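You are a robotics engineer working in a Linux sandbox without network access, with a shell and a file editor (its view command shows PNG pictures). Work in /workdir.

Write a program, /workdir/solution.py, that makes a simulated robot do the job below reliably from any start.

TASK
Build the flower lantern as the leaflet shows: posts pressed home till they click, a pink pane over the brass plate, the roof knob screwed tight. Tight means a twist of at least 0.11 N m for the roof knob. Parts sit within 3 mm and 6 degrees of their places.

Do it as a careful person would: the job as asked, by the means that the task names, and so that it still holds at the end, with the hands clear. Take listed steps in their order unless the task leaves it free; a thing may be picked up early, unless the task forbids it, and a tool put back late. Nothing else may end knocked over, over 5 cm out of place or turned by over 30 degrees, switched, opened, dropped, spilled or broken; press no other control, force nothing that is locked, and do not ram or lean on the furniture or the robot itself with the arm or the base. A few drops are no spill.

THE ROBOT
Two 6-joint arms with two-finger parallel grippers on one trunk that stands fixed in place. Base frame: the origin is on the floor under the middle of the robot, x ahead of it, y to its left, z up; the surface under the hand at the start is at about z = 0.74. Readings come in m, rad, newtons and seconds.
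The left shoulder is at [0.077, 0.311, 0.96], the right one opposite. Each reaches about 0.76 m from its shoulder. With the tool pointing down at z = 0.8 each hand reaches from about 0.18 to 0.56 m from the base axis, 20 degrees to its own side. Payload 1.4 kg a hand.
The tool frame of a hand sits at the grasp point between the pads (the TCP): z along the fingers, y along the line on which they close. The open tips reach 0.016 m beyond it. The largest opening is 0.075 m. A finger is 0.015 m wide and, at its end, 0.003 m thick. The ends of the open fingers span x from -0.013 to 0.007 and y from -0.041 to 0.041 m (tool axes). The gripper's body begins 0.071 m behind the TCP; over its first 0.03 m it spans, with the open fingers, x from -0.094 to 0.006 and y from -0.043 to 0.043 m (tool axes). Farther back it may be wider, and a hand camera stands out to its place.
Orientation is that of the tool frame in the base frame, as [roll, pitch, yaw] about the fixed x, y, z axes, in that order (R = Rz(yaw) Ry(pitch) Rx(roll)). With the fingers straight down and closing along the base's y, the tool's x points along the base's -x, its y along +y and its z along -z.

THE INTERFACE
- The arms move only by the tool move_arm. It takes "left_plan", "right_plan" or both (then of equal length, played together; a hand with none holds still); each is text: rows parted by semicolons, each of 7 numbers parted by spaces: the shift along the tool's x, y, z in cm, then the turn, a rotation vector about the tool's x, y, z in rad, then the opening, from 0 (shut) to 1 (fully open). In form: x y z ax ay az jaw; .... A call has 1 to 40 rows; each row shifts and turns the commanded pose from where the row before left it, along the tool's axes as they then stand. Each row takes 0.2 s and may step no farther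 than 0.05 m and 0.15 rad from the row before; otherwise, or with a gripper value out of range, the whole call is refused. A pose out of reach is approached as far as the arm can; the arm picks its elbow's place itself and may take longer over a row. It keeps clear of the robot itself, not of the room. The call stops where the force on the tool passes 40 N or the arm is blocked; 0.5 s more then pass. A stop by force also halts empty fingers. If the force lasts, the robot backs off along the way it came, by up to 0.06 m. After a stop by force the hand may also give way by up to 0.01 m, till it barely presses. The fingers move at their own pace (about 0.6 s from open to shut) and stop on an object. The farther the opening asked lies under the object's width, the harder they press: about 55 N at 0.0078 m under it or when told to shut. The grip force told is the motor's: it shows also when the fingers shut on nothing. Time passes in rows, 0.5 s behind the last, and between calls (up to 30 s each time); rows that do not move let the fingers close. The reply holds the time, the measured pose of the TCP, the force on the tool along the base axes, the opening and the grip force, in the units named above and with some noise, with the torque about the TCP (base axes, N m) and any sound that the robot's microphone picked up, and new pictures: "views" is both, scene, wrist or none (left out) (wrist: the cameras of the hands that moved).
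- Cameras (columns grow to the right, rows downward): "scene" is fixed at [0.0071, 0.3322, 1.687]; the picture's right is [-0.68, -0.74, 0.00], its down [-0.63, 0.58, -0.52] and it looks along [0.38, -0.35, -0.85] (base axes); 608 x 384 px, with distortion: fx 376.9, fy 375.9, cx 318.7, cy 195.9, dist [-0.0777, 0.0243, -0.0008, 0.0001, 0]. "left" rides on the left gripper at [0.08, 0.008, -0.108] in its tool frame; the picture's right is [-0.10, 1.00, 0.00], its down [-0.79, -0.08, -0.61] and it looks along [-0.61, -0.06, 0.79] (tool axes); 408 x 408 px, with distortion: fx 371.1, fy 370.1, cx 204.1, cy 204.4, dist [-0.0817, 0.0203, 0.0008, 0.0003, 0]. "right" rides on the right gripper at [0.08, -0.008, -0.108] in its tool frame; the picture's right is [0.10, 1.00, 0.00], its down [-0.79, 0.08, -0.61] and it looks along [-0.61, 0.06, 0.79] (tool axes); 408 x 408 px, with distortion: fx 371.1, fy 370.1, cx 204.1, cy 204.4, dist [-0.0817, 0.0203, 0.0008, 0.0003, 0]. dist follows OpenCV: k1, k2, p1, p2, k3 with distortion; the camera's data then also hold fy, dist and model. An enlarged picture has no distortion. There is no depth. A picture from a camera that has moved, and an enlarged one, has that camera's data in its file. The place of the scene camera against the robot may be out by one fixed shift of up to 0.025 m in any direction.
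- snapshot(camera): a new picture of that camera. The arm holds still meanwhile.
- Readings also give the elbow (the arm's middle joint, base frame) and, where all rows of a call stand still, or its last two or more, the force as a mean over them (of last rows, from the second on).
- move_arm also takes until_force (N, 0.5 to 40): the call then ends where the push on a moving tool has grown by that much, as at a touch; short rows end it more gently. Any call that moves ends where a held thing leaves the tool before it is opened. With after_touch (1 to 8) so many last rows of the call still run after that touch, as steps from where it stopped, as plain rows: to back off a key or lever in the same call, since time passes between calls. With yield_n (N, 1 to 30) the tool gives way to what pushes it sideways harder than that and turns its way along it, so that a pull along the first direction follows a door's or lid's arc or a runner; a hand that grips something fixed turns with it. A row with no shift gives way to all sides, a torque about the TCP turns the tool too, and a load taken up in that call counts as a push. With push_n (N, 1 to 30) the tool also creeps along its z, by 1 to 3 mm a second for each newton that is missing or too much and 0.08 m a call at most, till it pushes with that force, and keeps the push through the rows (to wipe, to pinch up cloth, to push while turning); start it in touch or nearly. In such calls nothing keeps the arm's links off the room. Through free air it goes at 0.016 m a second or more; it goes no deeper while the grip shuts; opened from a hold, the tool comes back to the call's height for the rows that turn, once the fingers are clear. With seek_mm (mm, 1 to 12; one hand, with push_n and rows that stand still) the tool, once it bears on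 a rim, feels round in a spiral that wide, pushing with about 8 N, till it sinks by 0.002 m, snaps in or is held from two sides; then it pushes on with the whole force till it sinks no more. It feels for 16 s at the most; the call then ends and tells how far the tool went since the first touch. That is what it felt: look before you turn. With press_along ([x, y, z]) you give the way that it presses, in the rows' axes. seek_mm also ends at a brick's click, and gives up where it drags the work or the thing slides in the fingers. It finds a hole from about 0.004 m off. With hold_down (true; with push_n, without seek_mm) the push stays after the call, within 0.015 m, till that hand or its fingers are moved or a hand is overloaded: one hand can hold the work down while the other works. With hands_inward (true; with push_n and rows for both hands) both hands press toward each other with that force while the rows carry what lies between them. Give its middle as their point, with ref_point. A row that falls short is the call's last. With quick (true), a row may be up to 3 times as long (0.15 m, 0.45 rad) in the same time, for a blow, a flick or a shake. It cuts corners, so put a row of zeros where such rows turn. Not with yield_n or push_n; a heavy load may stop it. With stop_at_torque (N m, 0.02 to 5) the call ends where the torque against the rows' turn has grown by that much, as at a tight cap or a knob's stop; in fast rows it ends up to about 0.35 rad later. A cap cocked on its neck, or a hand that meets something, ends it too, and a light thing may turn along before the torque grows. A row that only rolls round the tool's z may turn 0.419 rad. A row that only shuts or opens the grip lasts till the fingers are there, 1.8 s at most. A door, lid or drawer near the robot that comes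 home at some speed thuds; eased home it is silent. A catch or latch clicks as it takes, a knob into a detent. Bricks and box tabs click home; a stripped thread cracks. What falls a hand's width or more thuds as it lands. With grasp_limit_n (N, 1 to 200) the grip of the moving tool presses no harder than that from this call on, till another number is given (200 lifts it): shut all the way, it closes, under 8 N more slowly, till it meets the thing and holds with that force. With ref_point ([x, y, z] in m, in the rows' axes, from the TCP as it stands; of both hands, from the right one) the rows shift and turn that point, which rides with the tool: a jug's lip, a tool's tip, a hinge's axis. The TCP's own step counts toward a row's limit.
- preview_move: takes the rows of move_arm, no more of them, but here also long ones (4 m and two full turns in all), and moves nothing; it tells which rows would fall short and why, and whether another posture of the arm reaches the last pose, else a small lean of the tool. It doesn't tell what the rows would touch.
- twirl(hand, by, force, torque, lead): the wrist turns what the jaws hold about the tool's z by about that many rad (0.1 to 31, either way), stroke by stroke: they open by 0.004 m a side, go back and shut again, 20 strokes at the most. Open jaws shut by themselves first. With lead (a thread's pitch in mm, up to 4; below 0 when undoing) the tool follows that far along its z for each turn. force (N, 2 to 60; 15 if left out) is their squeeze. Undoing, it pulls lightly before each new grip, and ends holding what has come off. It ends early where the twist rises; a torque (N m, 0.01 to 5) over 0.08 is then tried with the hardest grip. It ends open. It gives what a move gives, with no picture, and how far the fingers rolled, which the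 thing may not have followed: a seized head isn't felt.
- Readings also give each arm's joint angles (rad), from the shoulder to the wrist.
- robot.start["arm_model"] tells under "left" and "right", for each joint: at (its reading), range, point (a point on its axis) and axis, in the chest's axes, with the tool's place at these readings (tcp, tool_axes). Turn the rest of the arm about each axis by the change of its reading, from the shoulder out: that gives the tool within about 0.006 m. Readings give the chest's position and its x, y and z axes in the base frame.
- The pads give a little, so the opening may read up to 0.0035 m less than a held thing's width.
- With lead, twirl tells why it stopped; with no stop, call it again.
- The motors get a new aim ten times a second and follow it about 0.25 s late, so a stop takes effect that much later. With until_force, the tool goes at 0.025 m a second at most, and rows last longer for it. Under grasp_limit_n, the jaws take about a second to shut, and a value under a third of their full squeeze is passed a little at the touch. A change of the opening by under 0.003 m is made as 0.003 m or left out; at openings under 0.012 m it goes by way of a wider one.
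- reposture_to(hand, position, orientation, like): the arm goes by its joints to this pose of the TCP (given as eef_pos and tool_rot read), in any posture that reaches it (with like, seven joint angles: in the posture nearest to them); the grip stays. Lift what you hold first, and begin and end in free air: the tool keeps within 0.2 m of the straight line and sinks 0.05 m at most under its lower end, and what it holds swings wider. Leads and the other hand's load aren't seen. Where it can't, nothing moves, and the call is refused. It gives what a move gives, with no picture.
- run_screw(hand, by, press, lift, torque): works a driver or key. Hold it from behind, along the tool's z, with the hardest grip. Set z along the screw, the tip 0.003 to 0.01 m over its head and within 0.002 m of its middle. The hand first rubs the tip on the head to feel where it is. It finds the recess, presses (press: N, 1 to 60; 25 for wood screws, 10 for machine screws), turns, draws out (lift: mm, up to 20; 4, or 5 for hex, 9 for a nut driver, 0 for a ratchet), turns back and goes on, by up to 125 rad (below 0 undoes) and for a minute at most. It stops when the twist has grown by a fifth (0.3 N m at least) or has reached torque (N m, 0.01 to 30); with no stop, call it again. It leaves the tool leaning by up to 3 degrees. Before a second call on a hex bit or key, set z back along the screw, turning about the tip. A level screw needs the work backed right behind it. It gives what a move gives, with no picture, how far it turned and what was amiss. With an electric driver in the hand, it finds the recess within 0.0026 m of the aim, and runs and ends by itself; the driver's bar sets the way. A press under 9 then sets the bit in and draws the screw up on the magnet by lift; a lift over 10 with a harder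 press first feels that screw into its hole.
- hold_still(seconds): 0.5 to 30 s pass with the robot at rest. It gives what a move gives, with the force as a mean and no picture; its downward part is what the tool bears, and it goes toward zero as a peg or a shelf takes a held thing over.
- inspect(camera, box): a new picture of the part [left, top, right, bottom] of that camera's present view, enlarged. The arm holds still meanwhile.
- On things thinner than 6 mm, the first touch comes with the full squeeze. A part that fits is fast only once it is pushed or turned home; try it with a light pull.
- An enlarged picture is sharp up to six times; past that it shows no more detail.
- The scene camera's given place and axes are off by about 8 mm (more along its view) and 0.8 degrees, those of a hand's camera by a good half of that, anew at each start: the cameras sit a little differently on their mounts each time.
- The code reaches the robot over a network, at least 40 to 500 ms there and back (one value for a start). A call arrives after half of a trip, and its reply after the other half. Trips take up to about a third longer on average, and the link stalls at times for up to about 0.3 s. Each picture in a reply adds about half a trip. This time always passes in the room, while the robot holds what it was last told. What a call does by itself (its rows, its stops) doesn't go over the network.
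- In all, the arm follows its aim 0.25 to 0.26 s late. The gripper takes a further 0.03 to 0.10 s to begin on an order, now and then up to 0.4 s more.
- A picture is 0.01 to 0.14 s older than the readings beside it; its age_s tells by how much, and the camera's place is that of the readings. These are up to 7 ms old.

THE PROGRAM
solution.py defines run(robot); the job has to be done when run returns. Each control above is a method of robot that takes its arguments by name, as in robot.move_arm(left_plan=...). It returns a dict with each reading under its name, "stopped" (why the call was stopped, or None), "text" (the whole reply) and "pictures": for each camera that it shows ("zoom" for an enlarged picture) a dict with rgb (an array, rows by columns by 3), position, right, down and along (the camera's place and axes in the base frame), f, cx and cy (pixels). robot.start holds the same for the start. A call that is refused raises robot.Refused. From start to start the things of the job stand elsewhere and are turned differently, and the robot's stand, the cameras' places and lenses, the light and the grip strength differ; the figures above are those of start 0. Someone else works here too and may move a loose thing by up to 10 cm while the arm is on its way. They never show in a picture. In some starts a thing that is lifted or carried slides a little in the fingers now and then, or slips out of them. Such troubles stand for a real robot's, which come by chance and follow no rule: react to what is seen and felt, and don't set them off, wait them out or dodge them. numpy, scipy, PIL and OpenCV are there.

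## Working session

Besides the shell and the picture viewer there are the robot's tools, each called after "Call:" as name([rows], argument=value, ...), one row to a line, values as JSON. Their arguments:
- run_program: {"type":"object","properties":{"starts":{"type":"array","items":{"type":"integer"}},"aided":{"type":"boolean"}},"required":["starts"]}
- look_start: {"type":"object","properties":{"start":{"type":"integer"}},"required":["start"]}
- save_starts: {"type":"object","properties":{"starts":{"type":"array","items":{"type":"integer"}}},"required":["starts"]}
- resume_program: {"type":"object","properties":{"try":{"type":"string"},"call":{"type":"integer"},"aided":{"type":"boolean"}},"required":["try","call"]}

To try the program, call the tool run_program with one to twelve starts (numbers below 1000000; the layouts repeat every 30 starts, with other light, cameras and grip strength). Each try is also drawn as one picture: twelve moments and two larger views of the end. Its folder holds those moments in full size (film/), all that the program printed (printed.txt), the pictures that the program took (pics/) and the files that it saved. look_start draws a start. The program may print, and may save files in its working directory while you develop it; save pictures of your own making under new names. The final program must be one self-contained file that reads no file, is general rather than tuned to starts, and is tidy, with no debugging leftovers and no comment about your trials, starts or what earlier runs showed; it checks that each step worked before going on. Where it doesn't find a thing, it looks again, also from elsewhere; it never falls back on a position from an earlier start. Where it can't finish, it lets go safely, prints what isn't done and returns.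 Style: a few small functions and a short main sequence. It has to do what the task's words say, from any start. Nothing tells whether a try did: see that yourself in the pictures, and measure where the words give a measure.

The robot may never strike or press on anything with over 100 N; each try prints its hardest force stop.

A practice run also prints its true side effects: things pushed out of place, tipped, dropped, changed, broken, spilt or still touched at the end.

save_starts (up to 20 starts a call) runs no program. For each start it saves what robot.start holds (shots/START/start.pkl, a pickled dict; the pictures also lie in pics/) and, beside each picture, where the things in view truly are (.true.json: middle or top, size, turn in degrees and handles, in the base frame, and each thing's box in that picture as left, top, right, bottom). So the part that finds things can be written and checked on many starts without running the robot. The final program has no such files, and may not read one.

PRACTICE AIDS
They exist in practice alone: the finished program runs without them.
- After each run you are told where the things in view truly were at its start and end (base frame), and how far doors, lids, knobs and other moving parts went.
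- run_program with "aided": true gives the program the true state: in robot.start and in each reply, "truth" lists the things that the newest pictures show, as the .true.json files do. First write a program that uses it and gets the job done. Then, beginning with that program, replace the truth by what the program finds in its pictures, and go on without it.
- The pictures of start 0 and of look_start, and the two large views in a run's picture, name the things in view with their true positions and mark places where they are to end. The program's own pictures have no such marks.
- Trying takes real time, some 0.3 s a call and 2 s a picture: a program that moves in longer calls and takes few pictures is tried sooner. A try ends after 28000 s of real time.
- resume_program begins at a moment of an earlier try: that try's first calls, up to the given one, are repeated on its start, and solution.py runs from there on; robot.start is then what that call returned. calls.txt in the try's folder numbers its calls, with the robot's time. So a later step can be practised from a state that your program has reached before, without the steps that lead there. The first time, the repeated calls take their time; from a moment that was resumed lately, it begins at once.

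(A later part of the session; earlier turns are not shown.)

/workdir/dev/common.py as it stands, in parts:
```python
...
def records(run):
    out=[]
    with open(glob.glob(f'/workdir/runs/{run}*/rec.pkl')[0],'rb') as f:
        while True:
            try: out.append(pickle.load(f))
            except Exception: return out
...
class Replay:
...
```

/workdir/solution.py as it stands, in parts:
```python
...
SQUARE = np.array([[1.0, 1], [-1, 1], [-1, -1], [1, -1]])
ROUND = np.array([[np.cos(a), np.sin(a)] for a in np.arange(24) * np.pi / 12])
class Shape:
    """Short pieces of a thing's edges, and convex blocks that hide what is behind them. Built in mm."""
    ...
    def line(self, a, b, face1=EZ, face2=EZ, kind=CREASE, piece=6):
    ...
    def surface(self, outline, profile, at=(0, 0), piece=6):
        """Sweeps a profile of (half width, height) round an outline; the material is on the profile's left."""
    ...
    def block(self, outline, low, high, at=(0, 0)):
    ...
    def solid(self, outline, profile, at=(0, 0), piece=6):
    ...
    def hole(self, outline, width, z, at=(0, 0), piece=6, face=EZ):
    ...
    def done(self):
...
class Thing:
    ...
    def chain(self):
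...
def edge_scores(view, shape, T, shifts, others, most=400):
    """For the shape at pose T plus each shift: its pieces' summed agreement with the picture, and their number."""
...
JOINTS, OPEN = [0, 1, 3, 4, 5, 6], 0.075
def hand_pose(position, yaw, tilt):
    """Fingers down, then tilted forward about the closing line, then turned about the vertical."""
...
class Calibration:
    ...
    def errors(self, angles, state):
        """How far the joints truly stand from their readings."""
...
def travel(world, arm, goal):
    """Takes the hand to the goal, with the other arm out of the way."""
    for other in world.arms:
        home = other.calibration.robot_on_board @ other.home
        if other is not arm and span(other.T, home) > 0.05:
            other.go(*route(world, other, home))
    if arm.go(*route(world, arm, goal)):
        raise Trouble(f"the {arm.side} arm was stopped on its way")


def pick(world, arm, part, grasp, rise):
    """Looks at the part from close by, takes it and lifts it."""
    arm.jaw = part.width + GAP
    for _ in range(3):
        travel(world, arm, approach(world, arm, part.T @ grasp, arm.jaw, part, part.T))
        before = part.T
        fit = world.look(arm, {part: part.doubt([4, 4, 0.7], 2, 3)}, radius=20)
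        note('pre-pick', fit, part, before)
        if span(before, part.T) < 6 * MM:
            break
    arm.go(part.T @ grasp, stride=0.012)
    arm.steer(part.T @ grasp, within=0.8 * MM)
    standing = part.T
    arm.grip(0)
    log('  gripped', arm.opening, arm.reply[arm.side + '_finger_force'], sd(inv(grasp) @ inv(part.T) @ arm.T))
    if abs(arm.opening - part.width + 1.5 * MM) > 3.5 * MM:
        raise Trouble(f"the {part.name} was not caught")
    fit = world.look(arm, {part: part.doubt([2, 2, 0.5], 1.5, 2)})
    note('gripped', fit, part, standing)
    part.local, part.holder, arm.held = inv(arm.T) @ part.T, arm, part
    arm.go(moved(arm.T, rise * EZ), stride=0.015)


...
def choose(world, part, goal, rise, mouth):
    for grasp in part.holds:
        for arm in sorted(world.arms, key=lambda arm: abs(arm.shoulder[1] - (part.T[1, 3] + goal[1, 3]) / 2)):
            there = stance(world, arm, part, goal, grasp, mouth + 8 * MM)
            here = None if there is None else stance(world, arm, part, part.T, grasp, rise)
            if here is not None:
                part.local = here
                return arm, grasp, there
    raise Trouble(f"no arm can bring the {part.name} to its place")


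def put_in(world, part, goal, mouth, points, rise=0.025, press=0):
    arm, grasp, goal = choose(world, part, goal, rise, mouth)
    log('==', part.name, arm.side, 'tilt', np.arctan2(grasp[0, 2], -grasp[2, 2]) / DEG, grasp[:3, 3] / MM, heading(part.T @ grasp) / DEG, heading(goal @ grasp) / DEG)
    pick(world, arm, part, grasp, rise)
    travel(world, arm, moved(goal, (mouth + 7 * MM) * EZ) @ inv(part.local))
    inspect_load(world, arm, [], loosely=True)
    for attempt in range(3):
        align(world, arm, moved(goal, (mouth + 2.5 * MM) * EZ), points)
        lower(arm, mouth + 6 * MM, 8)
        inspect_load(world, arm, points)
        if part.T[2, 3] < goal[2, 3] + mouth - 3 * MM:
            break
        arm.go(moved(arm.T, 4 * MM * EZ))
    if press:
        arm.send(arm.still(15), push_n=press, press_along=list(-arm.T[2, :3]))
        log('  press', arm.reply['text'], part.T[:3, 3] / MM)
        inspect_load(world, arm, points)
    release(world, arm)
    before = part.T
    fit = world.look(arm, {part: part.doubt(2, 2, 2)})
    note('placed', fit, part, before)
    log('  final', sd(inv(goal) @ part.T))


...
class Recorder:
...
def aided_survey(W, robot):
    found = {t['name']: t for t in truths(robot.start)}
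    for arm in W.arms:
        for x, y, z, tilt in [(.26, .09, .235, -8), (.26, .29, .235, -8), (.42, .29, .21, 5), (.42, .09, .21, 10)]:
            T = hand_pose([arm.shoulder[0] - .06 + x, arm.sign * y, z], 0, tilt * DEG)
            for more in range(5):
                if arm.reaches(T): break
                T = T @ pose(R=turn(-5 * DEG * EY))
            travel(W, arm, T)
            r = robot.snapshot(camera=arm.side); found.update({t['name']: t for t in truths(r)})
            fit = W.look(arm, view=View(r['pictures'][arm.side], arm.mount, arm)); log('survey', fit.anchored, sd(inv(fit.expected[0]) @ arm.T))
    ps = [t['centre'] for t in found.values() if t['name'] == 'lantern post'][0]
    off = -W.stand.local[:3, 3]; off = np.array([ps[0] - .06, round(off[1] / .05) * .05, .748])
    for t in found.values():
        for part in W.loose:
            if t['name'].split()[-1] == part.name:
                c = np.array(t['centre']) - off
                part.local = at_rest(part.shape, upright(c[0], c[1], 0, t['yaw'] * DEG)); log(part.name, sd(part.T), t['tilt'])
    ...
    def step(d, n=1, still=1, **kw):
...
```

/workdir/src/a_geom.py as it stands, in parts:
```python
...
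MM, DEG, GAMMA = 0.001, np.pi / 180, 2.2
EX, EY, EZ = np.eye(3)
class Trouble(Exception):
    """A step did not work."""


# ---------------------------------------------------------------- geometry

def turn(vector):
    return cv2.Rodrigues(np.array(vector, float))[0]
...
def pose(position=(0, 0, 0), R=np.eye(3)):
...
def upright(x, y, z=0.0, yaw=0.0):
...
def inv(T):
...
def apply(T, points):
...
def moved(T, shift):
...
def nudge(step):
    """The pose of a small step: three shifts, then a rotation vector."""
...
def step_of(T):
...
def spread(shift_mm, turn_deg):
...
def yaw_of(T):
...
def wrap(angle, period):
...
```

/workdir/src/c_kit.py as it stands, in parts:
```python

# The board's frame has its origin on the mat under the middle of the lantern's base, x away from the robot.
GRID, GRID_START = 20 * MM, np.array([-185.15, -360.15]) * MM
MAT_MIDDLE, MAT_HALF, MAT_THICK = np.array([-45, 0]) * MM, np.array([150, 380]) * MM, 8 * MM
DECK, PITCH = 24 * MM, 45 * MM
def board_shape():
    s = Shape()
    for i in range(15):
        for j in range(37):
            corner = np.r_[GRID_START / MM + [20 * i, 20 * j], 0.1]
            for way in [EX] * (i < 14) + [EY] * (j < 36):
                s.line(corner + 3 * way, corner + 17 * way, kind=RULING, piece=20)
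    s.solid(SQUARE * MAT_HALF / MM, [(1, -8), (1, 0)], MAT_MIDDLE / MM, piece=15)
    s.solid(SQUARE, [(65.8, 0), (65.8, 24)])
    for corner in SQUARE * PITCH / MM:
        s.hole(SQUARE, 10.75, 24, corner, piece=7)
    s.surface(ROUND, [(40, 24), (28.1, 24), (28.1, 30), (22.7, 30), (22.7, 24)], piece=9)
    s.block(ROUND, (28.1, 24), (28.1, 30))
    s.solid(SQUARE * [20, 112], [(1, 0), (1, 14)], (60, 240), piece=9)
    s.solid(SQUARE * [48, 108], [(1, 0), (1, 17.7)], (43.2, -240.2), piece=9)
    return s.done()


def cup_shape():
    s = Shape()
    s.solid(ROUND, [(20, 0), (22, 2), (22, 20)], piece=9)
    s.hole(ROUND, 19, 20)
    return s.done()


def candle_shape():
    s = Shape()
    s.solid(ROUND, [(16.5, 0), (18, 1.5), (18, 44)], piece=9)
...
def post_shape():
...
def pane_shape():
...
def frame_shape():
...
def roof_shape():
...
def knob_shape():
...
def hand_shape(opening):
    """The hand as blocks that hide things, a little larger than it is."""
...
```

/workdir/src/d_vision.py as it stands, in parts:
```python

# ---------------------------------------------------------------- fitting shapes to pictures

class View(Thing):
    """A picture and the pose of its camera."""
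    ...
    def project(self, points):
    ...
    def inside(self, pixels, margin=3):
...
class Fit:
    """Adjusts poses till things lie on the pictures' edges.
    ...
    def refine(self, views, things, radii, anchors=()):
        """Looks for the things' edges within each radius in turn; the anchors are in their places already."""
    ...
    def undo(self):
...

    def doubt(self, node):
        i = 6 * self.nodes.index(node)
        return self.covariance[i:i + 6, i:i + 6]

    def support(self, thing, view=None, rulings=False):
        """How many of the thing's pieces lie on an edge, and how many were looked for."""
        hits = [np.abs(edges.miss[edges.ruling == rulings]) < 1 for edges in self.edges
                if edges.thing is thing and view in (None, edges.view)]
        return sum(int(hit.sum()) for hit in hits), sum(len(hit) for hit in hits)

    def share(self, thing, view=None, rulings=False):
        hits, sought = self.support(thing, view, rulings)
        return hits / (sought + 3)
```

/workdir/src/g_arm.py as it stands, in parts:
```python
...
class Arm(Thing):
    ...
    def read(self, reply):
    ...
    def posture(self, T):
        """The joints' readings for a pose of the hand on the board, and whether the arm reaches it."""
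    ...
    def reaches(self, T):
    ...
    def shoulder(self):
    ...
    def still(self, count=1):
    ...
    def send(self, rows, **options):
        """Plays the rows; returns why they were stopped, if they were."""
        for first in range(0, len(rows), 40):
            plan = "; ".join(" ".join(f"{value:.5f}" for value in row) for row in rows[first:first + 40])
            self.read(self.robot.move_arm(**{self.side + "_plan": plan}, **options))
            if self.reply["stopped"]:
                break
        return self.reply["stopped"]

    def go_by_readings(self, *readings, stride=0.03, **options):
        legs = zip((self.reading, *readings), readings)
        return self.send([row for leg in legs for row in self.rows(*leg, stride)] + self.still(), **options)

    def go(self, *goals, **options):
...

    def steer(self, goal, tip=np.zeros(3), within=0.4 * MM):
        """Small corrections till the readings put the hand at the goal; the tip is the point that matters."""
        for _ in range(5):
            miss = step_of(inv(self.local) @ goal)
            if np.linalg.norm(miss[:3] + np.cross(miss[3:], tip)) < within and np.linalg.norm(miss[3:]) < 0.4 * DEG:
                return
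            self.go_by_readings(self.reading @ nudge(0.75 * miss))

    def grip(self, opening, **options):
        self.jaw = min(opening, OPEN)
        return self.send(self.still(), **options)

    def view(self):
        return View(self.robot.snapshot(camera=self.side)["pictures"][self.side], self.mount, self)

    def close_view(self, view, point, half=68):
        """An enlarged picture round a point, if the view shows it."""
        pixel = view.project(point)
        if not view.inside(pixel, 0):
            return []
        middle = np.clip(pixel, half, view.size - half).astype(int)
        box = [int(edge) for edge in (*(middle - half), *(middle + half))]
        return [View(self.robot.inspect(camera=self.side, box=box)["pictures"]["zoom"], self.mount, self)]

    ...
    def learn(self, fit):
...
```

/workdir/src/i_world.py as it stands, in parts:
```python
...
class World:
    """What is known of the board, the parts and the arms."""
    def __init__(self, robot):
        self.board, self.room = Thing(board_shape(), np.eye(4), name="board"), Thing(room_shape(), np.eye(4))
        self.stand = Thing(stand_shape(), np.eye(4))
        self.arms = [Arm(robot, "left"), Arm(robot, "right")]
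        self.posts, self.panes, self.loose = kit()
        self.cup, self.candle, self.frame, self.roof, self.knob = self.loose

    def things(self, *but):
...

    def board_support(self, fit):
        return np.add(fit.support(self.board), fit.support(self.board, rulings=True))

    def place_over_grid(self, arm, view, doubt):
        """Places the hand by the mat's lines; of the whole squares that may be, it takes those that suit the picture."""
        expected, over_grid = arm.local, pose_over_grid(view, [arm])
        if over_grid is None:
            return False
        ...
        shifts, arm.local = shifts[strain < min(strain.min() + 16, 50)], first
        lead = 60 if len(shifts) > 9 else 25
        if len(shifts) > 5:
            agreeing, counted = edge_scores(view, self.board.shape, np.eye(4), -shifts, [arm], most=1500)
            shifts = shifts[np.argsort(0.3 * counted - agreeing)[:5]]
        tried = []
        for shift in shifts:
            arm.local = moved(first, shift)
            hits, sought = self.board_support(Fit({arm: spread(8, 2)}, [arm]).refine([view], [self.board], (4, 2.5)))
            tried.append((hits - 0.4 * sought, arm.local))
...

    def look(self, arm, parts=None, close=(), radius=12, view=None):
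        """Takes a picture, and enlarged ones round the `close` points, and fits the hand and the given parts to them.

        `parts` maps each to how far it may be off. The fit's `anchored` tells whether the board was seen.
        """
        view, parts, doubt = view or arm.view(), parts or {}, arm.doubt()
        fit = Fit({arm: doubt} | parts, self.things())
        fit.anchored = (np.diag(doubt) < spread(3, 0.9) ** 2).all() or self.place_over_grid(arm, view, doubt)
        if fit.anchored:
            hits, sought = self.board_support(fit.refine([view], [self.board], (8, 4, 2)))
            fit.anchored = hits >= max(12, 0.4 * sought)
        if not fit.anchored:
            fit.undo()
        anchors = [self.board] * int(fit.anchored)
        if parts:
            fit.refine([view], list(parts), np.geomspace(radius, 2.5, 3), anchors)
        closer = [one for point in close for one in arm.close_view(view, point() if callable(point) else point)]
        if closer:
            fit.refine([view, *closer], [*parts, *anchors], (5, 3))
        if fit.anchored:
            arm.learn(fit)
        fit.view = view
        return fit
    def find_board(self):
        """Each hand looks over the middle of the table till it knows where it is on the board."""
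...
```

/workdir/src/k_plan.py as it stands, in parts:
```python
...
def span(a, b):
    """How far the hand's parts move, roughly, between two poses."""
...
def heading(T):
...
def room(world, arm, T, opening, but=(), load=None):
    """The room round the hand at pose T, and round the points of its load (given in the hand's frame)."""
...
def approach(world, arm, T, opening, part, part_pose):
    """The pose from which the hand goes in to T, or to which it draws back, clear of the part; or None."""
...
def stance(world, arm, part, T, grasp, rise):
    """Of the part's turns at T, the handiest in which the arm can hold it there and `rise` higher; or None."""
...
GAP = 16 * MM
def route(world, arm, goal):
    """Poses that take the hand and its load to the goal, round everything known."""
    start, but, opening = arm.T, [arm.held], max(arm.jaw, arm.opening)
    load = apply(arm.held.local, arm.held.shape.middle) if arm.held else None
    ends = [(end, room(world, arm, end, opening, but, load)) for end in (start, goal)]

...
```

View /workdir/v/a.png

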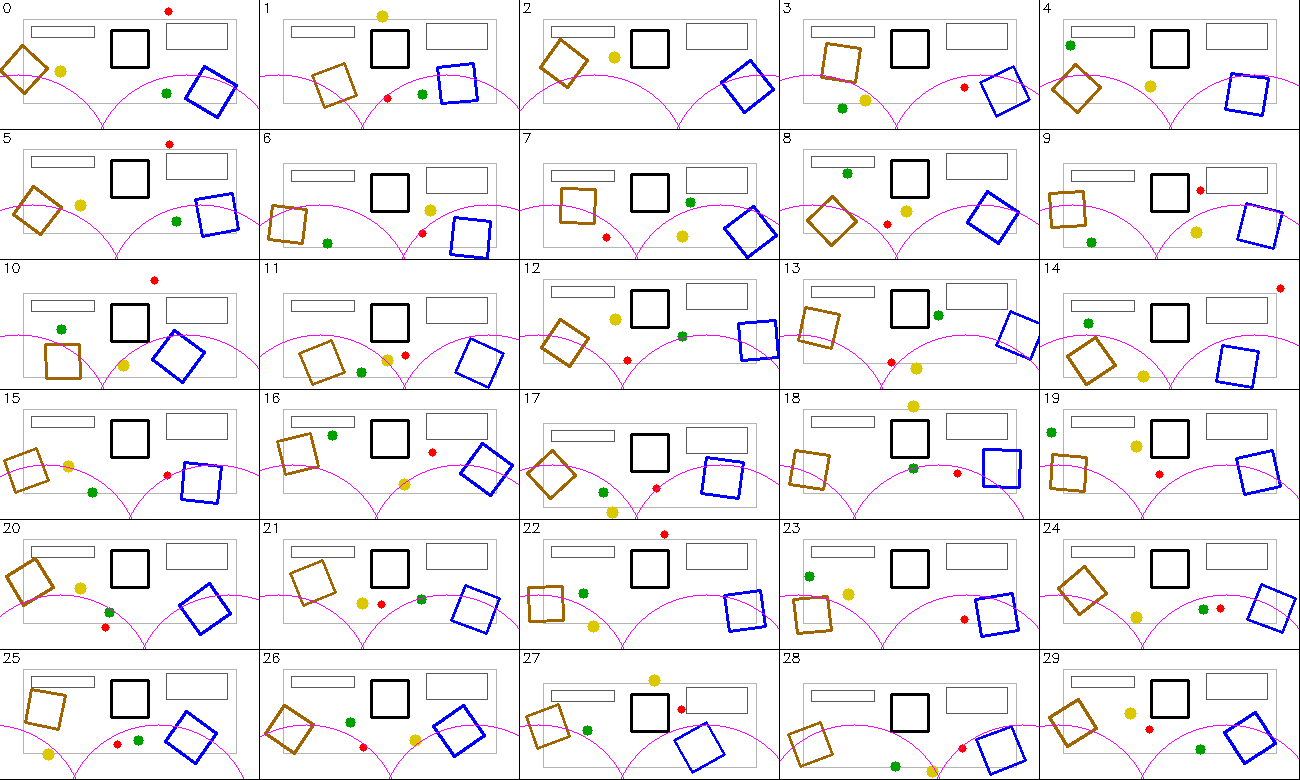

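```bash
cd /workdir; python3 - <<'E'
import re
def sub(f,a,b):
    s=open(f).read(); assert a in s,(f,a); open(f,'w').write(s.replace(a,b))
sub('src/c_kit.py','''    s.solid(SQUARE, [(65.8, 0), (65.8, 24)])
    for corner in SQUARE * PITCH / MM:
        s.hole(SQUARE, 10.75, 24, corner, piece=7)
    s.surface(ROUND, [(40, 24), (28.1, 24), (28.1, 30), (22.7, 30), (22.7, 24)], piece=9)
    s.block(ROUND, (28.1, 24), (28.1, 30))
    s.solid(SQUARE * [20, 112], [(1, 0), (1, 14)], (60, 240), piece=9)
    s.solid(SQUARE * [48, 108], [(1, 0), (1, 17.7)], (43.2, -240.2), piece=9)
    return s.done()
''','''    s.solid(SQUARE * [20, 112], [(1, 0), (1, 14)], (60, 240), piece=9)
    s.solid(SQUARE * [48, 108], [(1, 0), (1, 17.7)], (43.2, -240.2), piece=9)
    return s.done()


def base_shape():
    s = Shape()
    s.solid(SQUARE, [(65.8, 0), (65.8, 24)])
    for corner in SQUARE * PITCH / MM:
        s.hole(SQUARE, 10.75, 24, corner, piece=4)
    s.surface(ROUND, [(40, 24), (28.1, 24), (28.1, 30), (22.7, 30), (22.7, 24)], piece=9)
    s.block(ROUND, (28.1, 24), (28.1, 30))
    return s.done()
''')
sub('src/c_kit.py',"on the mat under the middle of the lantern's base, x away","on the mat, midway between the two racks, x away")
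sub('src/a_geom.py','''    """A step did not work."""
''','''    """A step did not work."""


class Lost(Trouble):
    """A part is not where it was thought to be."""
''')
sub('src/d_vision.py','''    def support(self, thing, view=None, rulings=False):
        """How many of the thing's pieces lie on an edge, and how many were looked for."""
        hits = [np.abs(edges.miss[edges.ruling == rulings]) < 1 for edges in self.edges
                if edges.thing is thing and view in (None, edges.view)]
        return sum(int(hit.sum()) for hit in hits), sum(len(hit) for hit in hits)

    def share(self, thing, view=None, rulings=False):
        hits, sought = self.support(thing, view, rulings)
        return hits / (sought + 3)
''','''    def support(self, *things):
        """How many of the things' pieces lie on an edge, and how many were looked for."""
        hits = [np.abs(edges.miss) < 1 for edges in self.edges if edges.thing in things]
        return sum(int(hit.sum()) for hit in hits), sum(len(hit) for hit in hits)

    def share(self, *things):
        hits, sought = self.support(*things)
        return hits / (sought + 3)
''')
E
cat > src/h_parts.py <<'E'


# ---------------------------------------------------------------- the parts

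TILTS = (10, 0, 20, 30, -10, 40, -20, 50, -30, 60, 70)


def hold(tilt, lowest, x=0, y=0, yaw=0, deeper=0):
    """The hand's pose on a part, with the fingertips reaching down to that height (mm and degrees)."""
    height = lowest + 7 * (np.cos(tilt * DEG) + abs(np.sin(tilt * DEG)))
    return hand_pose(np.array([x, y, height]) * MM, yaw * DEG, tilt * DEG) @ pose((deeper - 9) * MM * EZ)


class Part(Thing):
    """A part of the kit. It looks the same after each of `turns` equal turns about its upright."""

    def __init__(self, name, shape, turns, width, holds, local=None, foot=((0, 0, 0),)):
        super().__init__(shape, local, name=name)
        self.turns, self.width, self.holds, self.foot = turns, width * MM, holds, np.array(foot) * MM

    def turned(self, T):
        return [T @ upright(0, 0, 0, 2 * np.pi * k / self.turns) for k in range(self.turns)]

    def nearest_turn(self, T):
        """Of the poses that look like T, the one that the part is turned most like."""
        yaw = yaw_of(inv(T) @ self.T)
        return T @ upright(0, 0, 0, yaw if self.turns > 4 else yaw - wrap(yaw, 2 * np.pi / self.turns))

    def doubt(self, shift, lean, twist):
        return spread(shift, [*np.broadcast_to(lean, 2), 0.01 if self.turns > 4 else twist])

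    def hand_to(self, holder):
        self.local, self.holder = inv(holder.T) @ self.T if holder else self.T, holder


class Seat(Thing):
    """A part's place on another part, into which it goes down by `depth` (mm and degrees)."""

    def __init__(self, holder, x, y, z, depth, yaw=0):
        super().__init__(None, upright(x * MM, y * MM, z * MM, yaw * DEG), holder)
        self.depth = depth * MM


def kit():
    posts = [Part("post", post_shape(), 4, 20, [hold(t, low, deeper=4) for t in TILTS for low in (60, 45, 75)],
                  upright(0.06, 0.15 + 0.06 * k)) for k in range(4)]
    pane_holds = [hold(t, low, x) for t in TILTS for low, x in ((70, -8), (58, -18), (78, 0), (82, 10))]
    panes = [Part("pane", pane_shape(), 2, 3, pane_holds, upright(0.043, -0.15 - 0.06 * k), [[38, 0, 0], [-38, 0, 0]])
             for k in range(4)]
    loose = [Part("base", base_shape(), 4, 56, [hold(t, 25.5, yaw=yaw) for t in TILTS for yaw in (0, 30, -30)], np.eye(4)),
             Part("cup", cup_shape(), 24, 44, [hold(t, 8) for t in TILTS]),
             Part("candle", candle_shape(), 24, 36, [hold(t, 21) for t in TILTS]),
             Part("frame", frame_shape(), 4, 29, [hold(t, 2, 0, y) for t in TILTS for y in (46.4, -46.4)],
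                  foot=[[45, 45, 0], [45, -45, 0]]),
             Part("roof", roof_shape(), 4, 29, [hold(t, 43, yaw=yaw) for t in TILTS for yaw in (0, 30, -30)],
                  foot=[[31, 31, 0], [-31, -31, 0]]),
             Part("knob", knob_shape(), 24, 28, [hold(t, 10) for t in TILTS])]
    return posts, panes, loose


def on_mat(points):
    return (np.abs(np.asarray(points)[..., :2] - MAT_MIDDLE) < MAT_HALF).all(-1)


def at_rest(shape, T):
    """The pose in which a shape, laid down at the level pose T, rests on the mat, on the table or across the step."""
    points = apply(T, shape.middle)
    low = points[points[:, 2] < points[:, 2].min() + 8 * MM]
    middle = points.mean(0)
    share = np.linspace(0.1, 1, 19)[:, None, None]
    level = low[low[:, 2] < low[:, 2].min() + 0.5 * MM]
    low = np.r_[low, (level.mean(0) + share * (level - level.mean(0))).reshape(-1, 3)]
    rise = np.where(on_mat(low), 0, -MAT_THICK) - low[:, 2]
    slope_x, slope_y, lift = linprog([0, 0, 1], np.c_[middle[:2] - low[:, :2], -np.ones(len(low))], -rise,
                                     bounds=[(-0.45, 0.45)] * 2 + [(None, None)]).x
    pivot = pose([*middle[:2], level[0, 2]])
    return moved(pivot @ pose(R=turn([slope_y, -slope_x, 0])) @ inv(pivot) @ T, lift * EZ)
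E
python3 - <<'E'
def sub(f,a,b):
    s=open(f).read(); assert a in s,(f,a); open(f,'w').write(s.replace(a,b))
f='/workdir/src/i_world.py'
sub(f,"self.cup, self.candle, self.frame, self.roof, self.knob = self.loose","self.base, self.cup, self.candle, self.frame, self.roof, self.knob = self.loose")
sub(f,'''    def board_support(self, fit):
        return np.add(fit.support(self.board), fit.support(self.board, rulings=True))

''','')
sub(f,'''        lead = 60 if len(shifts) > 9 else 25
        if len(shifts) > 5:
            agreeing, counted = edge_scores(view, self.board.shape, np.eye(4), -shifts, [arm], most=1500)
''','''        lead, marks = 60 if len(shifts) > 9 else 25, [self.board, self.base]
        if len(shifts) > 5:
            agreeing, counted = np.sum([edge_scores(view, mark.shape, mark.T, -shifts, [arm], 1500) for mark in marks], 0)
''')
sub(f,'''self.board_support(Fit({arm: spread(8, 2)}, [arm]).refine([view], [self.board], (4, 2.5)))''','''Fit({arm: spread(8, 2)}, self.things()).refine([view], marks, (4, 2.5)).support(*marks)''')
sub(f,'''self.board_support(fit.refine([view], [self.board], (8, 4, 2)))''','''fit.refine([view], [self.board], (8, 4, 2)).support(self.board)''')
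sub(f,'''    def look(self, arm, parts=None, close=(), radius=12, view=None):
        """Takes a picture, and enlarged ones round the `close` points, and fits the hand and the given parts to them.

        `parts` maps each to how far it may be off. The fit's `anchored` tells whether the board was seen.
        """
        view, parts, doubt = view or arm.view(), parts or {}, arm.doubt()
''','''    def look(self, arm, parts=None, close=None, radius=12, view=None):
        """Takes a picture, and enlarged ones of the foot of `close`, and fits the hand and the given parts to them.

        `parts` maps each to how far it may be off. The fit's `anchored` tells whether the board was seen.
        """
        view, parts, doubt = view or arm.view(), parts or {}, arm.doubt()
        sought = [thing for thing in self.things() if any(node in parts for node in thing.chain())]
''')
s=open(f).read()
a=s.index('            hits, sought = fit.refine([view], [self.board], (8, 4, 2))'); b=s.index('        fit.view = view')
s=s[:a]+'''            fit.refine([view], [self.board], (8, 4, 2))
            fit.anchored = fit.support(self.board)[0] >= 12 and fit.share(self.board) > 0.4
        if not fit.anchored:
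            fit.undo()
        anchors = [self.board] * int(fit.anchored)
        if parts:
            fit.refine([view], sought, np.geomspace(radius, 2.5, 3), anchors)
        closer = arm.close_views(view, apply(close.T, close.foot)) if close else []
        if closer:
            fit.refine([view, *closer], [*sought, *anchors], (5, 3))
        if fit.anchored or self.base in parts and fit.share(self.base) > 0.4:
            arm.learn(fit)
'''+s[b:]
open(f,'w').write(s)
f='/workdir/src/g_arm.py'
s=open(f).read()
a=s.index('    def close_view('); b=s.index('    def doubt(')
s=s[:a]+'''    def close_views(self, view, points, half=68):
        """Enlarged pictures round those of the points that the view shows."""
        pixels = view.project(points)
        middles = np.clip(pixels[view.inside(pixels, 0)], half, view.size - half).astype(int)
        boxes = [[int(edge) for edge in (*(middle - half), *(middle + half))] for middle in middles]
        return [View(self.robot.inspect(camera=self.side, box=box)["pictures"]["zoom"], self.mount, self) for box in boxes]

'''+s[b:]
a=s.index('    def steer('); b=s.index('    def grip(')
s=s[:a]+'''    def steer(self, goal, points=np.zeros((1, 3)), within=0.4 * MM):
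        """Small corrections till the readings put the hand at the goal, as judged at points that ride with it."""
        for slack in np.linspace(1, 2, 12):
            off = apply(self.T, points) - apply(goal, points)
            miss = step_of(inv(self.T) @ goal)
            if (np.abs(off) < slack * within * np.array([1, 1, 2])).all() and np.linalg.norm(miss[3:]) < slack * DEG:
                return
            self.go_by_readings(self.reading @ nudge(0.7 * miss))

'''+s[b:]
s=s.replace('''            if self.reply["stopped"]:
                break
''','''            if self.held and self.jaw == 0 and self.dropped():
                raise Lost(f"the {self.held.name} slipped out of the fingers")
            if self.reply["stopped"]:
                break
''').replace('''    def go_by_readings(''','''    def dropped(self):
        return "left the tool" in (self.reply["stopped"] or "") or self.opening < self.held.width - 8 * MM

    def go_by_readings(''')
open(f,'w').write(s)
f='/workdir/src/k_plan.py'
sub(f,'''    start, but, opening = arm.T, [arm.held], max(arm.jaw, arm.opening)
    load = apply(arm.held.local, arm.held.shape.middle) if arm.held else None
''','''    start, opening = arm.T, max(arm.jaw, arm.opening)
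    but = [thing for thing in world.things(arm) if arm in thing.chain()]
    load = np.concatenate([apply(inv(start) @ thing.T, thing.shape.middle) for thing in but]) if but else None
''')
E
cat > src/m_handle.py <<'E'


# ---------------------------------------------------------------- handling

def travel(world, arm, goal):
    """Takes the hand to the goal, with the other arm out of the way."""
    for other in world.arms:
        home = other.calibration.robot_on_board @ other.home
        if other is not arm and span(other.T, home) > 0.05:
            other.go(*route(world, other, home))
    if arm.go(*route(world, arm, goal)):
        raise Trouble(f"the {arm.side} arm was stopped on its way")


def pick(world, arm, part, grasp, rise):
    """Looks at the part from close by, takes it and lifts it."""
    arm.jaw = min(part.width + GAP, OPEN)
    for _ in range(3):
        travel(world, arm, approach(world, arm, part.T @ grasp, arm.jaw, part, part.T))
        before = part.T
        world.look(arm, {part: part.doubt([4, 4, 0.7], 2, 3)}, radius=20)
        if span(before, part.T) < 6 * MM:
            break
    arm.go(moved(part.T @ grasp, 2 * MM * EZ), stride=0.012)
    arm.steer(part.T @ grasp, within=0.7 * MM)
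    arm.grip(0)
    if abs(arm.opening - part.width + 1.5 * MM) > 3.5 * MM:
        raise Trouble(f"the {part.name} was not caught")
    world.look(arm, {part: part.doubt([2, 2, 0.5], 1.5, 2)})
    part.hand_to(arm)
    arm.held = part
    arm.go(moved(arm.T, rise * EZ), stride=0.015)


def watch(world, arm, loosely=False, close=True):
    """Measures the held part against the lantern."""
    part, base = arm.held, world.base
    free = {part: part.doubt(2.5, 3, 2) if loosely else part.doubt(0.6, 0.6, 0.6)}
    if part is not base:
        free[base] = base.doubt([1, 1, 0.01], 0.01, 1)
    return world.look(arm, free, part if close else None, radius=16 if loosely else 6)


def offset(part, seat):
    """How far the part's foot is beside its place, at the worst, and how high above it."""
    off = apply(part.T, part.foot) - apply(part.nearest_turn(seat.T), part.foot)
    return np.abs(off[:, :2] @ seat.T[:2, :2]).max(), off[:, 2].mean()


def over(arm, seat, height):
    """The hand's pose that holds its part at that height over the seat."""
    return moved(arm.held.nearest_turn(seat.T), height * EZ) @ inv(arm.held.local)


def align(world, arm, seat, height):
    part = arm.held
    for slack in np.linspace(0.5, 0.9, 5) * MM:
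        arm.steer(over(arm, seat, height), apply(part.local, part.foot))
        watch(world, arm)
        beside, above = offset(part, seat)
        if beside < slack and abs(above - height) < 1.3 * MM:
            return


def enter(world, arm, seat):
    """Gets the part's foot into the mouth of its seat."""
    for _ in range(10):
        align(world, arm, seat, seat.depth + 2 * MM)
        arm.go(moved(arm.T, -(offset(arm.held, seat)[1] - seat.depth + 4 * MM) * EZ), stride=0.002)
        watch(world, arm)
        if offset(arm.held, seat)[1] < seat.depth - 2 * MM:
            return
        arm.go(moved(arm.T, 5 * MM * EZ))
    raise Trouble(f"the {arm.held.name} did not go into its place")


def sink(world, arm, seat):
    """Lowers the part in its guides till it stands."""
    for _ in range(14):
        height = offset(arm.held, seat)[1]
        if height < 0.7 * MM:
            return
        arm.go(over(arm, seat, max(height - 12 * MM, -0.5 * MM)), stride=0.004)
        if offset(arm.held, seat)[1] > height - 0.3 * MM:
            return


def press(arm, force):
    arm.send(arm.still(15), push_n=force, press_along=list(-arm.T[2, :3]))


def release(world, arm, holder=None):
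    part, arm.held = arm.held, None
    part.hand_to(holder)
    arm.grip(part.width + GAP)
    back = approach(world, arm, arm.T, arm.jaw, part, part.T)
    arm.go(moved(arm.T, -0.04 * arm.T[:3, 2]) if back is None else back, stride=0.012)


def choose(world, part, goal, rise, depth):
    for grasp in part.holds:
        for arm in sorted(world.arms, key=lambda arm: abs(arm.shoulder[1] - (part.T[1, 3] + goal[1, 3]) / 2)):
            there = stance(world, arm, part, goal, grasp, depth + 8 * MM)
            here = None if there is None else stance(world, arm, part, part.T, grasp, rise)
            if here is not None:
                if part is not world.base or span(inv(part.T) @ here, inv(goal) @ there) < 0.01:
                    return arm, inv(part.T) @ here @ grasp, there @ inv(here) @ part.T
    raise Trouble(f"no arm can bring the {part.name} to its place")


def put_in(world, part, seat, rise=0.025, force=0):
    arm, grasp, goal = choose(world, part, seat.T, rise, seat.depth)
    pick(world, arm, part, grasp, rise)
    travel(world, arm, moved(goal, (seat.depth + 8 * MM) * EZ) @ inv(part.local))
    watch(world, arm, loosely=True, close=False)
    if seat.depth:
        enter(world, arm, seat)
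    else:
        arm.steer(over(arm, seat, 3 * MM), within=MM)
    sink(world, arm, seat)
    if force:
        press(arm, force)
    watch(world, arm)
    release(world, arm, seat.holder)
    world.look(arm, {world.base: world.base.doubt([1, 1, 0.01], 0.01, 1)} | {part: part.doubt(2, 2, 2)})
E
cat > dev/dbg.py <<'E'


import pickle, sys, time, os, traceback
np.set_printoptions(precision=1, suppress=True, linewidth=200)
_log = open('log.txt', 'w', buffering=1)
_G = dict(n=0, W=None, robot=None, pics=True)
def log(*a): print(*a, file=_log)
def f1(v): return ','.join(f'{x:.1f}' for x in np.ravel(v))
def sd(T): return f1(step_of(T) / spread(1, 1))
def truths(r):
    c = r['truth']; return c['things'] if isinstance(c, dict) else c
class Recorder:
    def __init__(self, robot):
        self.r, self.Refused, self.start, self.f, self.n = robot, robot.Refused, robot.start, open('rec.pkl', 'wb'), 0
        self.put('start', {}, robot.start); _G['robot'] = self; self.last = robot.start
    def put(self, name, kw, reply):
        d = dict(reply); d['pictures'] = {c: {**p, 'rgb': cv2.imencode('.png', np.ascontiguousarray(p['rgb']), [16, 1])[1]} for c, p in (reply.get('pictures') or {}).items()}
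        pickle.dump((name, kw, d), self.f); self.f.flush()
    def __getattr__(self, name):
        def call(**kw):
            reply = getattr(self.r, name)(**kw); self.put(name, kw, reply); self.n += 1; self.last = reply
            if reply.get('pictures'): self.lastpic = reply
            extra = [l for l in reply['text'].split('\n') if not l.startswith(('time_s', 'left_', 'right_', 'chest', 'left joints', 'right joints', 'truth')) and name not in ('snapshot', 'inspect')]
            if extra or reply['stopped']: log(f'    c{self.n}', name, {k: v for k, v in kw.items() if 'plan' not in k and k != 'press_along'}, ' | '.join(extra)[:260])
            return reply
        return call
def overlay(fit, view):
    im = (255 * (view.rgb[..., ::-1] / 255.) ** 0.7).astype(np.uint8).copy()
    for e in fit.edges:
        if e.view is not view: continue
        s = e.thing.shape
        a, b = (view.project(apply(e.thing.T, s.middle[e.index] + t * s.half[e.index])) for t in (-.5, .5))
        for p, q, m in zip(a, b, e.miss):
            c = (0, 255, 0) if abs(m) < 1 else (0, 0, 255) if np.isfinite(m) else (255, 128, 0)
            cv2.line(im, tuple((p * 16).astype(int)), tuple((q * 16).astype(int)), c, 1, cv2.LINE_AA, 4)
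    return im
def dump_state(W):
    allt = [W.board] + W.posts + W.panes + W.loose + W.arms
    ix = lambda t: None if t is None else allt.index(t)
    return dict(parts=[(None if p.local is None else p.local.copy(), ix(p.holder), p.name) for p in allt], stand=W.stand.local,
                arms=[dict(state=a.calibration.state.copy(), P=a.calibration.P.copy(), mount=a.mount, jaw=a.jaw, held=ix(a.held), located=a.located, angles=a.angles, reading=a.reading, opening=a.opening) for a in W.arms])
def load_state(W, st):
    allt = [W.board] + W.posts + W.panes + W.loose + W.arms
    for p, (local, h, name) in zip(allt, st['parts']): p.local, p.holder, p.name = local, None if h is None else allt[h], name
    W.stand.local = st['stand']
    for a, d in zip(W.arms, st['arms']):
        a.calibration.state, a.calibration.P = d['state'], d['P']; a.held = None if d['held'] is None else allt[d['held']]
        for k in ('mount', 'jaw', 'located', 'angles', 'reading', 'opening'): setattr(a, k, d[k])
        a.shape = hand_shape(a.opening); a.errors = a.calibration.errors(a.angles, a.calibration.state)
_states = open('states.pkl', 'wb')
def checkpoint(W, tag):
    pickle.dump((_G['robot'].n, tag, dump_state(W)), _states); _states.flush()
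def read_states(run):
    out = []
    with open(f'/workdir/runs/{run}/states.pkl', 'rb') as f:
        while True:
            try: out.append(pickle.load(f))
            except EOFError: return out
def resumed(robot, run, call):
    with open(f'/workdir/runs/{run}/rec.pkl', 'rb') as f: st = pickle.load(f)[2]
    st['pictures'] = {c: {**p, 'rgb': cv2.imdecode(p['rgb'], 1)} for c, p in st['pictures'].items()}
    now, robot.start = robot.start, st; robot.n = call
    W = World(robot); load_state(W, [s for n, t, s in read_states(run) if n == call][-1])
    for a in W.arms: a.read(now)
    return W
_look = World.look
def look(self, arm, *a, **k):
    _G['W'] = self; checkpoint(self, 'look'); c = _G['robot'].n; fit = _look(self, arm, *a, **k); _G['n'] += 1
    who = sys._getframe(1).f_code.co_name
    views = list(dict.fromkeys([fit.view] + [e.view for e in fit.edges]))
    if _G['pics']:
        for i, v in enumerate(views): cv2.imwrite(f'n{c:04d}{"abcde"[i]}.jpg', overlay(fit, v))
    sup = lambda *t: '%d/%d' % fit.support(*t)
    log(f'  n{c:04d}', who, arm.side[0], 'board', sup(self.board), '' if fit.anchored else 'ADRIFT', sd(inv(fit.expected[0]) @ arm.local),
        *[f'| {p.name} {sup(p)} {sd(inv(e) @ p.local)}' for p, e in list(zip(fit.nodes, fit.expected))[1:]])
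    return fit
World.look = look
def traced(name, after=None, before=None):
    fn = globals()[name]
    def wrapper(*a, **k):
        if before: before(*a, **k)
        out = fn(*a, **k)
        if after: after(out, *a, **k)
        return out
    globals()[name] = wrapper
def seat_err(part, seat): return sd(inv(part.nearest_turn(seat.T)) @ part.T)
def tilt_of(T): return np.arctan2(-T[2, 0], -T[2, 2]) / DEG
def aided_survey(W, robot):
    found = {t['name']: t for t in truths(robot.start)}
    for arm in W.arms:
        for x, y, z, tilt in [(.26, .09, .235, -8), (.26, .29, .235, -8), (.42, .29, .21, 5), (.42, .09, .21, 10)]:
            T = hand_pose([arm.shoulder[0] - .06 + x, arm.sign * y, z], 0, tilt * DEG)
            for more in range(5):
                if arm.reaches(T): break
                T = T @ pose(R=turn(-5 * DEG * EY))
            travel(W, arm, T)
            r = robot.snapshot(camera=arm.side); found.update({t['name']: t for t in truths(r)})
            fit = W.look(arm, view=View(r['pictures'][arm.side], arm.mount, arm))
    ps = [t['centre'] for t in found.values() if t['name'] == 'lantern post'][0]
    off = -W.stand.local[:3, 3]; off = np.array([ps[0] - .06, round(off[1] / .05) * .05, .748])
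    for t in found.values():
        for part in W.loose:
            if t['name'].split()[-1] == part.name:
                c = np.array(t['centre']) - off
                part.local = at_rest(part.shape, upright(c[0], c[1], 0, t['yaw'] * DEG)); log(part.name, sd(part.T), t['tilt'])
E
cat > dev/tr.py <<'E'
traced('choose', lambda o, W, p, g, *a: log('  chose', o[0].side, 'tilt', f1(tilt_of(o[1])), f1(o[1][:3, 3] / MM), 'headings', f1([heading(p.T @ o[1]) / DEG, heading(o[2] @ o[1]) / DEG])))
traced('put_in', lambda o, W, p, s, *a, **k: log('  FINAL', p.name, seat_err(p, s)), lambda W, p, *a, **k: (checkpoint(W, p.name), log('==', p.name, 'c', _G['robot'].n, 't', _G['robot'].last['time_s'])))
traced('align', lambda o, W, arm, s, h: log('  aligned', seat_err(arm.held, s), f1(arm.force)))
traced('enter', lambda o, W, arm, s: log('  entered', seat_err(arm.held, s), f1(arm.force)))
traced('sink', lambda o, W, arm, s: log('  sunk', seat_err(arm.held, s), f1(arm.force)))
traced('pick', lambda o, W, arm, p, g, r: log('  picked', arm.opening, sd(inv(g) @ inv(p.local))))
E
cat > dev/x7.py <<'E'
def run(robot):
    robot = Recorder(robot)
    W = World(robot); W.find_board(); aided_survey(W, robot)
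    try:
        put_in(W, W.cup, Seat(W.base, 0, 0, 24, 6))
        put_in(W, W.candle, Seat(W.cup, 0, 0, 4, 16))
        put_in(W, W.base, Seat(None, -100, -40, 0, 0), rise=.012)
        for post, c in zip(W.posts, [(1, -1), (1, 1), (-1, -1), (-1, 1)]):
            put_in(W, post, Seat(W.base, 45 * c[0], 45 * c[1], 12, 12), force=28)
    except Exception as e: log(traceback.format_exc())
E
cd dev; ./build.py dbg.py tr.py x7.py; python3 -c "import ast;ast.parse(open('/workdir/solution.py').read())"
```

```text
(no output)
```

Call:
run_program(starts=[23], aided=true)

```text
start 23: the program crashed; ended at 54 s after 24 calls; force stops 0; side effects: none; picture: runs/016_start23/film.png
truly, at the start (base frame, m): candle cup middle [0.399, 0.12, 0.758], turned -45.0 degrees; battery candle middle [0.464, 0.259, 0.778], turned -24.0 degrees; flower pane middle [0.536, -0.252, 0.797], turned 0.0 degrees; flower pane middle [0.536, -0.312, 0.797], turned 0.0 degrees; flower pane middle [0.536, -0.432, 0.797], turned 0.0 degrees; flower pane middle [0.536, -0.372, 0.797], turned 0.0 degrees; top frame middle [0.327, 0.248, 0.753], turned 6.0 degrees; lantern roof middle [0.327, -0.411, 0.783], turned -171.0 degrees; lantern post middle [0.553, 0.23, 0.807], turned -90.0 degrees; lantern post middle [0.553, 0.17, 0.807], turned -90.0 degrees; lantern post middle [0.553, 0.11, 0.807], turned -90.0 degrees; lantern post middle [0.553, 0.05, 0.807], turned -90.0 degrees; roof knob middle [0.312, -0.294, 0.762], turned 111.0 degrees; lantern base middle [0.493, -0.1, 0.763], turned -90.0 degrees; work board middle [0.448, -0.1, 0.753], turned -90.0 degrees
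truly, at the end (base frame, m): battery candle middle [0.464, 0.259, 0.778], turned -24.0 degrees; flower pane middle [0.536, -0.252, 0.797], turned 0.0 degrees; flower pane middle [0.536, -0.312, 0.797], turned 0.0 degrees; flower pane middle [0.536, -0.432, 0.797], turned 0.0 degrees; flower pane middle [0.536, -0.372, 0.797], turned 0.0 degrees; top frame middle [0.327, 0.248, 0.753], turned 6.0 degrees; lantern roof middle [0.327, -0.411, 0.783], turned -171.0 degrees; lantern post middle [0.553, 0.23, 0.807], turned -90.0 degrees; lantern post middle [0.553, 0.17, 0.807], turned -90.0 degrees; lantern post middle [0.553, 0.11, 0.807], turned -90.0 degrees; lantern post middle [0.553, 0.05, 0.807], turned -90.0 degrees; roof knob middle [0.312, -0.294, 0.762], turned 111.0 degrees; work board middle [0.448, -0.1, 0.753], turned -90.0 degrees; lantern base middle [0.493, -0.1, 0.763], turned -90.0 degrees
Traceback (most recent call last):
  File "solution.py", line 1299, in run
    W = World(robot); W.find_board(); aided_survey(W, robot)
                                      ~~~~~~~~~~~~^^^^^^^^^^
  File "solution.py", line 1281, in aided_survey
    travel(W, arm, T)
    ~~~~~~^^^^^^^^^^^
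  File "solution.py", line 1071, in travel
    if arm.go(*route(world, arm, goal)):
               ~~~~~^^^^^^^^^^^^^^^^^^
  File "solution.py", line 1060, in route
    raise Trouble(f"the {arm.side} arm found no free way")
<run_path>.Trouble: the right arm found no free way
```

```bash
cd /workdir/dev; cat ../runs/016_start23/log.txt; cat >> common.py <<'E'
def offline(run, call=None):
    """World at a checkpoint of a run; the robot replays the calls that follow."""
    import os
    run=os.path.basename(glob.glob(f'/workdir/runs/{run}*')[0]); src=open('/workdir/dev/dbg.py').read()
    exec(src[src.index('def dump_state'):src.index('_states = open')]+src[src.index('def read_states'):src.index('def resumed')]+src[src.index('def f1'):src.index('def truths')]+src[src.index('def overlay'):src.index('def dump_state')],globals())
    R=Replay(run); n,tag,st=[s for s in read_states(run) if call is None or s[0]<=call][-1]
    first=[s for s in read_states(run)][0][0]
    W=World(R); load_state(W,st); R.n=n
    for a in W.arms: a.read(R.rec[n][2])
    return W,R
E
cat > t17.py <<'E'
from common import *
W,R=offline('016'); arm=W.arms[1]; print(R.n,sd(arm.T),sd(W.arms[0].T))
for x, y, z, tilt in [(.26, .09, .235, -8), (.26, .29, .235, -8), (.42, .29, .21, 5), (.42, .09, .21, 10)]:
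    T = hand_pose([arm.shoulder[0] - .06 + x, arm.sign * y, z], 0, tilt * DEG)
    for more in range(5):
        if arm.reaches(T): break
        T = T @ pose(R=turn(-5 * DEG * EY))
    print(more,arm.reaches(T),np.arctan2(-T[2,0],-T[2,2])/DEG,arm.posture(T)[0],room(W,arm,T,.075))
E
python3 t17.py
```

```text
  n0004 find_board l board 0/0 ADRIFT 0.0,0.0,0.0,0.0,0.0,0.0
  n0007 find_board r board 412/427  25.1,108.2,2.2,-0.7,-4.3,-0.2
    c9 move_arm {} left hand out of reach, approached as far as the arm can: row 15 (row 15: joint 4 at its end (1 is at the shoulder); short by 0.009 m and 0.0 rad)
  n0010 find_board l board 421/438  -14.7,-8.1,-1.3,1.7,-1.7,-1.5
  n0013 aided_survey l board 460/481  1.1,-0.3,0.2,-0.2,0.2,0.1
  n0015 aided_survey l board 351/402  -0.7,-1.6,-1.8,0.5,-0.5,-0.1
  n0017 aided_survey l board 298/320  2.1,-0.2,-2.5,0.2,0.2,0.2
  n0019 aided_survey l board 226/236  0.3,-0.1,-0.1,-0.0,0.0,0.0
  n0022 aided_survey r board 299/326  -3.7,-0.8,-1.1,-0.1,-0.3,0.2
  n0024 aided_survey r board 241/322  2.8,-0.4,0.4,-0.3,0.2,0.2Traceback (most recent call last):
  File "/workdir/dev/t17.py", line 2, in <module>
    W,R=offline('016'); arm=W.arms[1]; print(R.n,sd(arm.T),sd(W.arms[0].T))
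        ~~~~~~~^^^^^^^
  File "/workdir/dev/common.py", line 50, in offline
    for a in W.arms: a.read(R.rec[n][2])
                     ~~~~~~^^^^^^^^^^^^^
  File "/workdir/src/g_arm.py", line 22, in read
    side, angles = self.side, np.array(reply[self.side + "_joint angles"])[JOINTS]
                                       ~~~~~^^^^^^^^^^^^^^^^^^^^^^^^^^^^^
KeyError: 'left_joint angles'
```

```bash
cd /workdir/dev; sed -i "s/for a in W.arms: a.read(R.rec\[n\]\[2\])/for a in W.arms: a.read([r[2] for r in R.rec[:n+1] if 'left_opening' in r[2]][-1])/" common.py; python3 t17.py; ./mont.py a 3 400 ../runs/016_start23/n00{04,07,10}a.jpg
```

```text
Traceback (most recent call last):
  File "/workdir/dev/t17.py", line 2, in <module>
    W,R=offline('016'); arm=W.arms[1]; print(R.n,sd(arm.T),sd(W.arms[0].T))
                                                 ^^
NameError: name 'sd' is not defined. Did you mean: 'id'?
```

View /workdir/v/a.png

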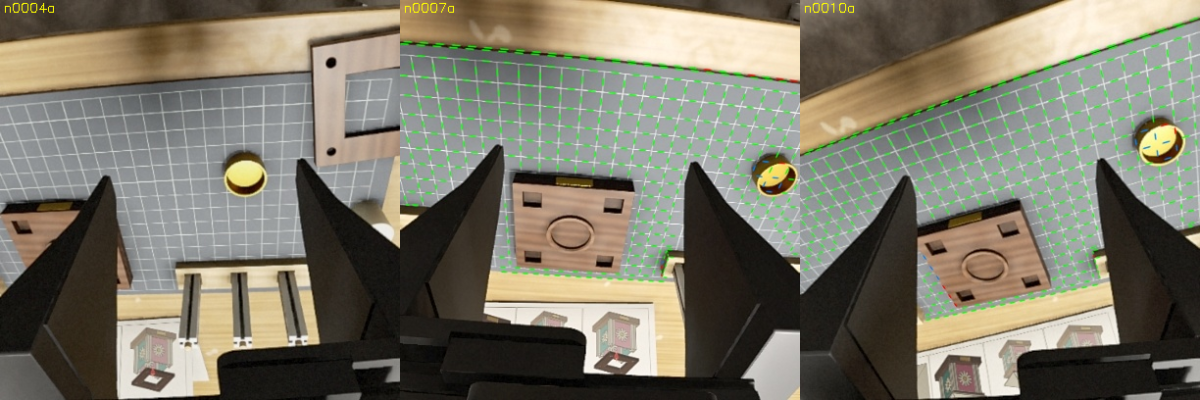

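```bash
cd /workdir/dev; sed -i "s/exec(src\[src.index('def dump_state')/exec('def sd(T): return f1(step_of(T) \/ spread(1, 1))\\\\n'+src[src.index('def dump_state')/" common.py; sed -i "s/^print(R.n.*//" t17.py; python3 - <<'E'
s=open('common.py').read(); print(s[s.index('def offline'):])
E
python3 t17.py
```

```text
def offline(run, call=None):
    """World at a checkpoint of a run; the robot replays the calls that follow."""
    import os
    run=os.path.basename(glob.glob(f'/workdir/runs/{run}*')[0]); src=open('/workdir/dev/dbg.py').read()
    exec('def sd(T): return f1(step_of(T) / spread(1, 1))\n'+src[src.index('def dump_state'):src.index('_states = open')]+src[src.index('def read_states'):src.index('def resumed')]+src[src.index('def f1'):src.index('def truths')]+src[src.index('def overlay'):src.index('def dump_state')],globals())
    R=Replay(run); n,tag,st=[s for s in read_states(run) if call is None or s[0]<=call][-1]
    first=[s for s in read_states(run)][0][0]
    W=World(R); load_state(W,st); R.n=n
    for a in W.arms: a.read([r[2] for r in R.rec[:n+1] if 'left_opening' in r[2]][-1])
    return W,R
Traceback (most recent call last):
  File "/workdir/dev/t17.py", line 2, in <module>
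    W,R=offline('016'); arm=W.arms[1]; print(R.n,sd(arm.T),sd(W.arms[0].T))
                                                 ^^
NameError: name 'sd' is not defined. Did you mean: 'id'?
```

```bash
cd /workdir/dev; python3 - <<'E'
s=open('common.py').read(); i=s.index('def offline')
s=s[:i]+'''import os
_src=open('/workdir/dev/dbg.py').read()
for _a,_b in (('def f1','def truths'),('def overlay','_states = open'),('def read_states','def resumed'),('def seat_err','def aided_survey')): exec(_src[_src.index(_a):_src.index(_b)])
def offline(run, call=None):
    """World at a checkpoint of a run; the robot replays the calls that follow."""
    run=os.path.basename(glob.glob(f'/workdir/runs/{run}*')[0])
    R=Replay(run); n,tag,st=[s for s in read_states(run) if call is None or s[0]<=call][-1]
    W=World(R); load_state(W,st); R.n=n
    for a in W.arms: a.read([r[2] for r in R.rec[:n+1] if 'left_opening' in r[2]][-1])
    return W,R
'''
open('common.py','w').write(s)
E
python3 t17.py
```

```text
24 -242.3,-289.2,235.3,-0.4,-171.6,0.1 -254.5,521.2,239.6,-0.7,179.0,0.7
0 True -8.0 [0.38 0.11 1.74 1.49 1.49 0.37] 0.03
0 True -8.0 [-0.34  0.07  1.78  1.49  1.59 -0.33] 0.03
0 True 5.0 [-0.24  0.48  1.32  1.33  1.53 -0.24] 0.03
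0 True 10.0 [0.27 0.42 1.4  1.22 1.6  0.27] 0.03
```

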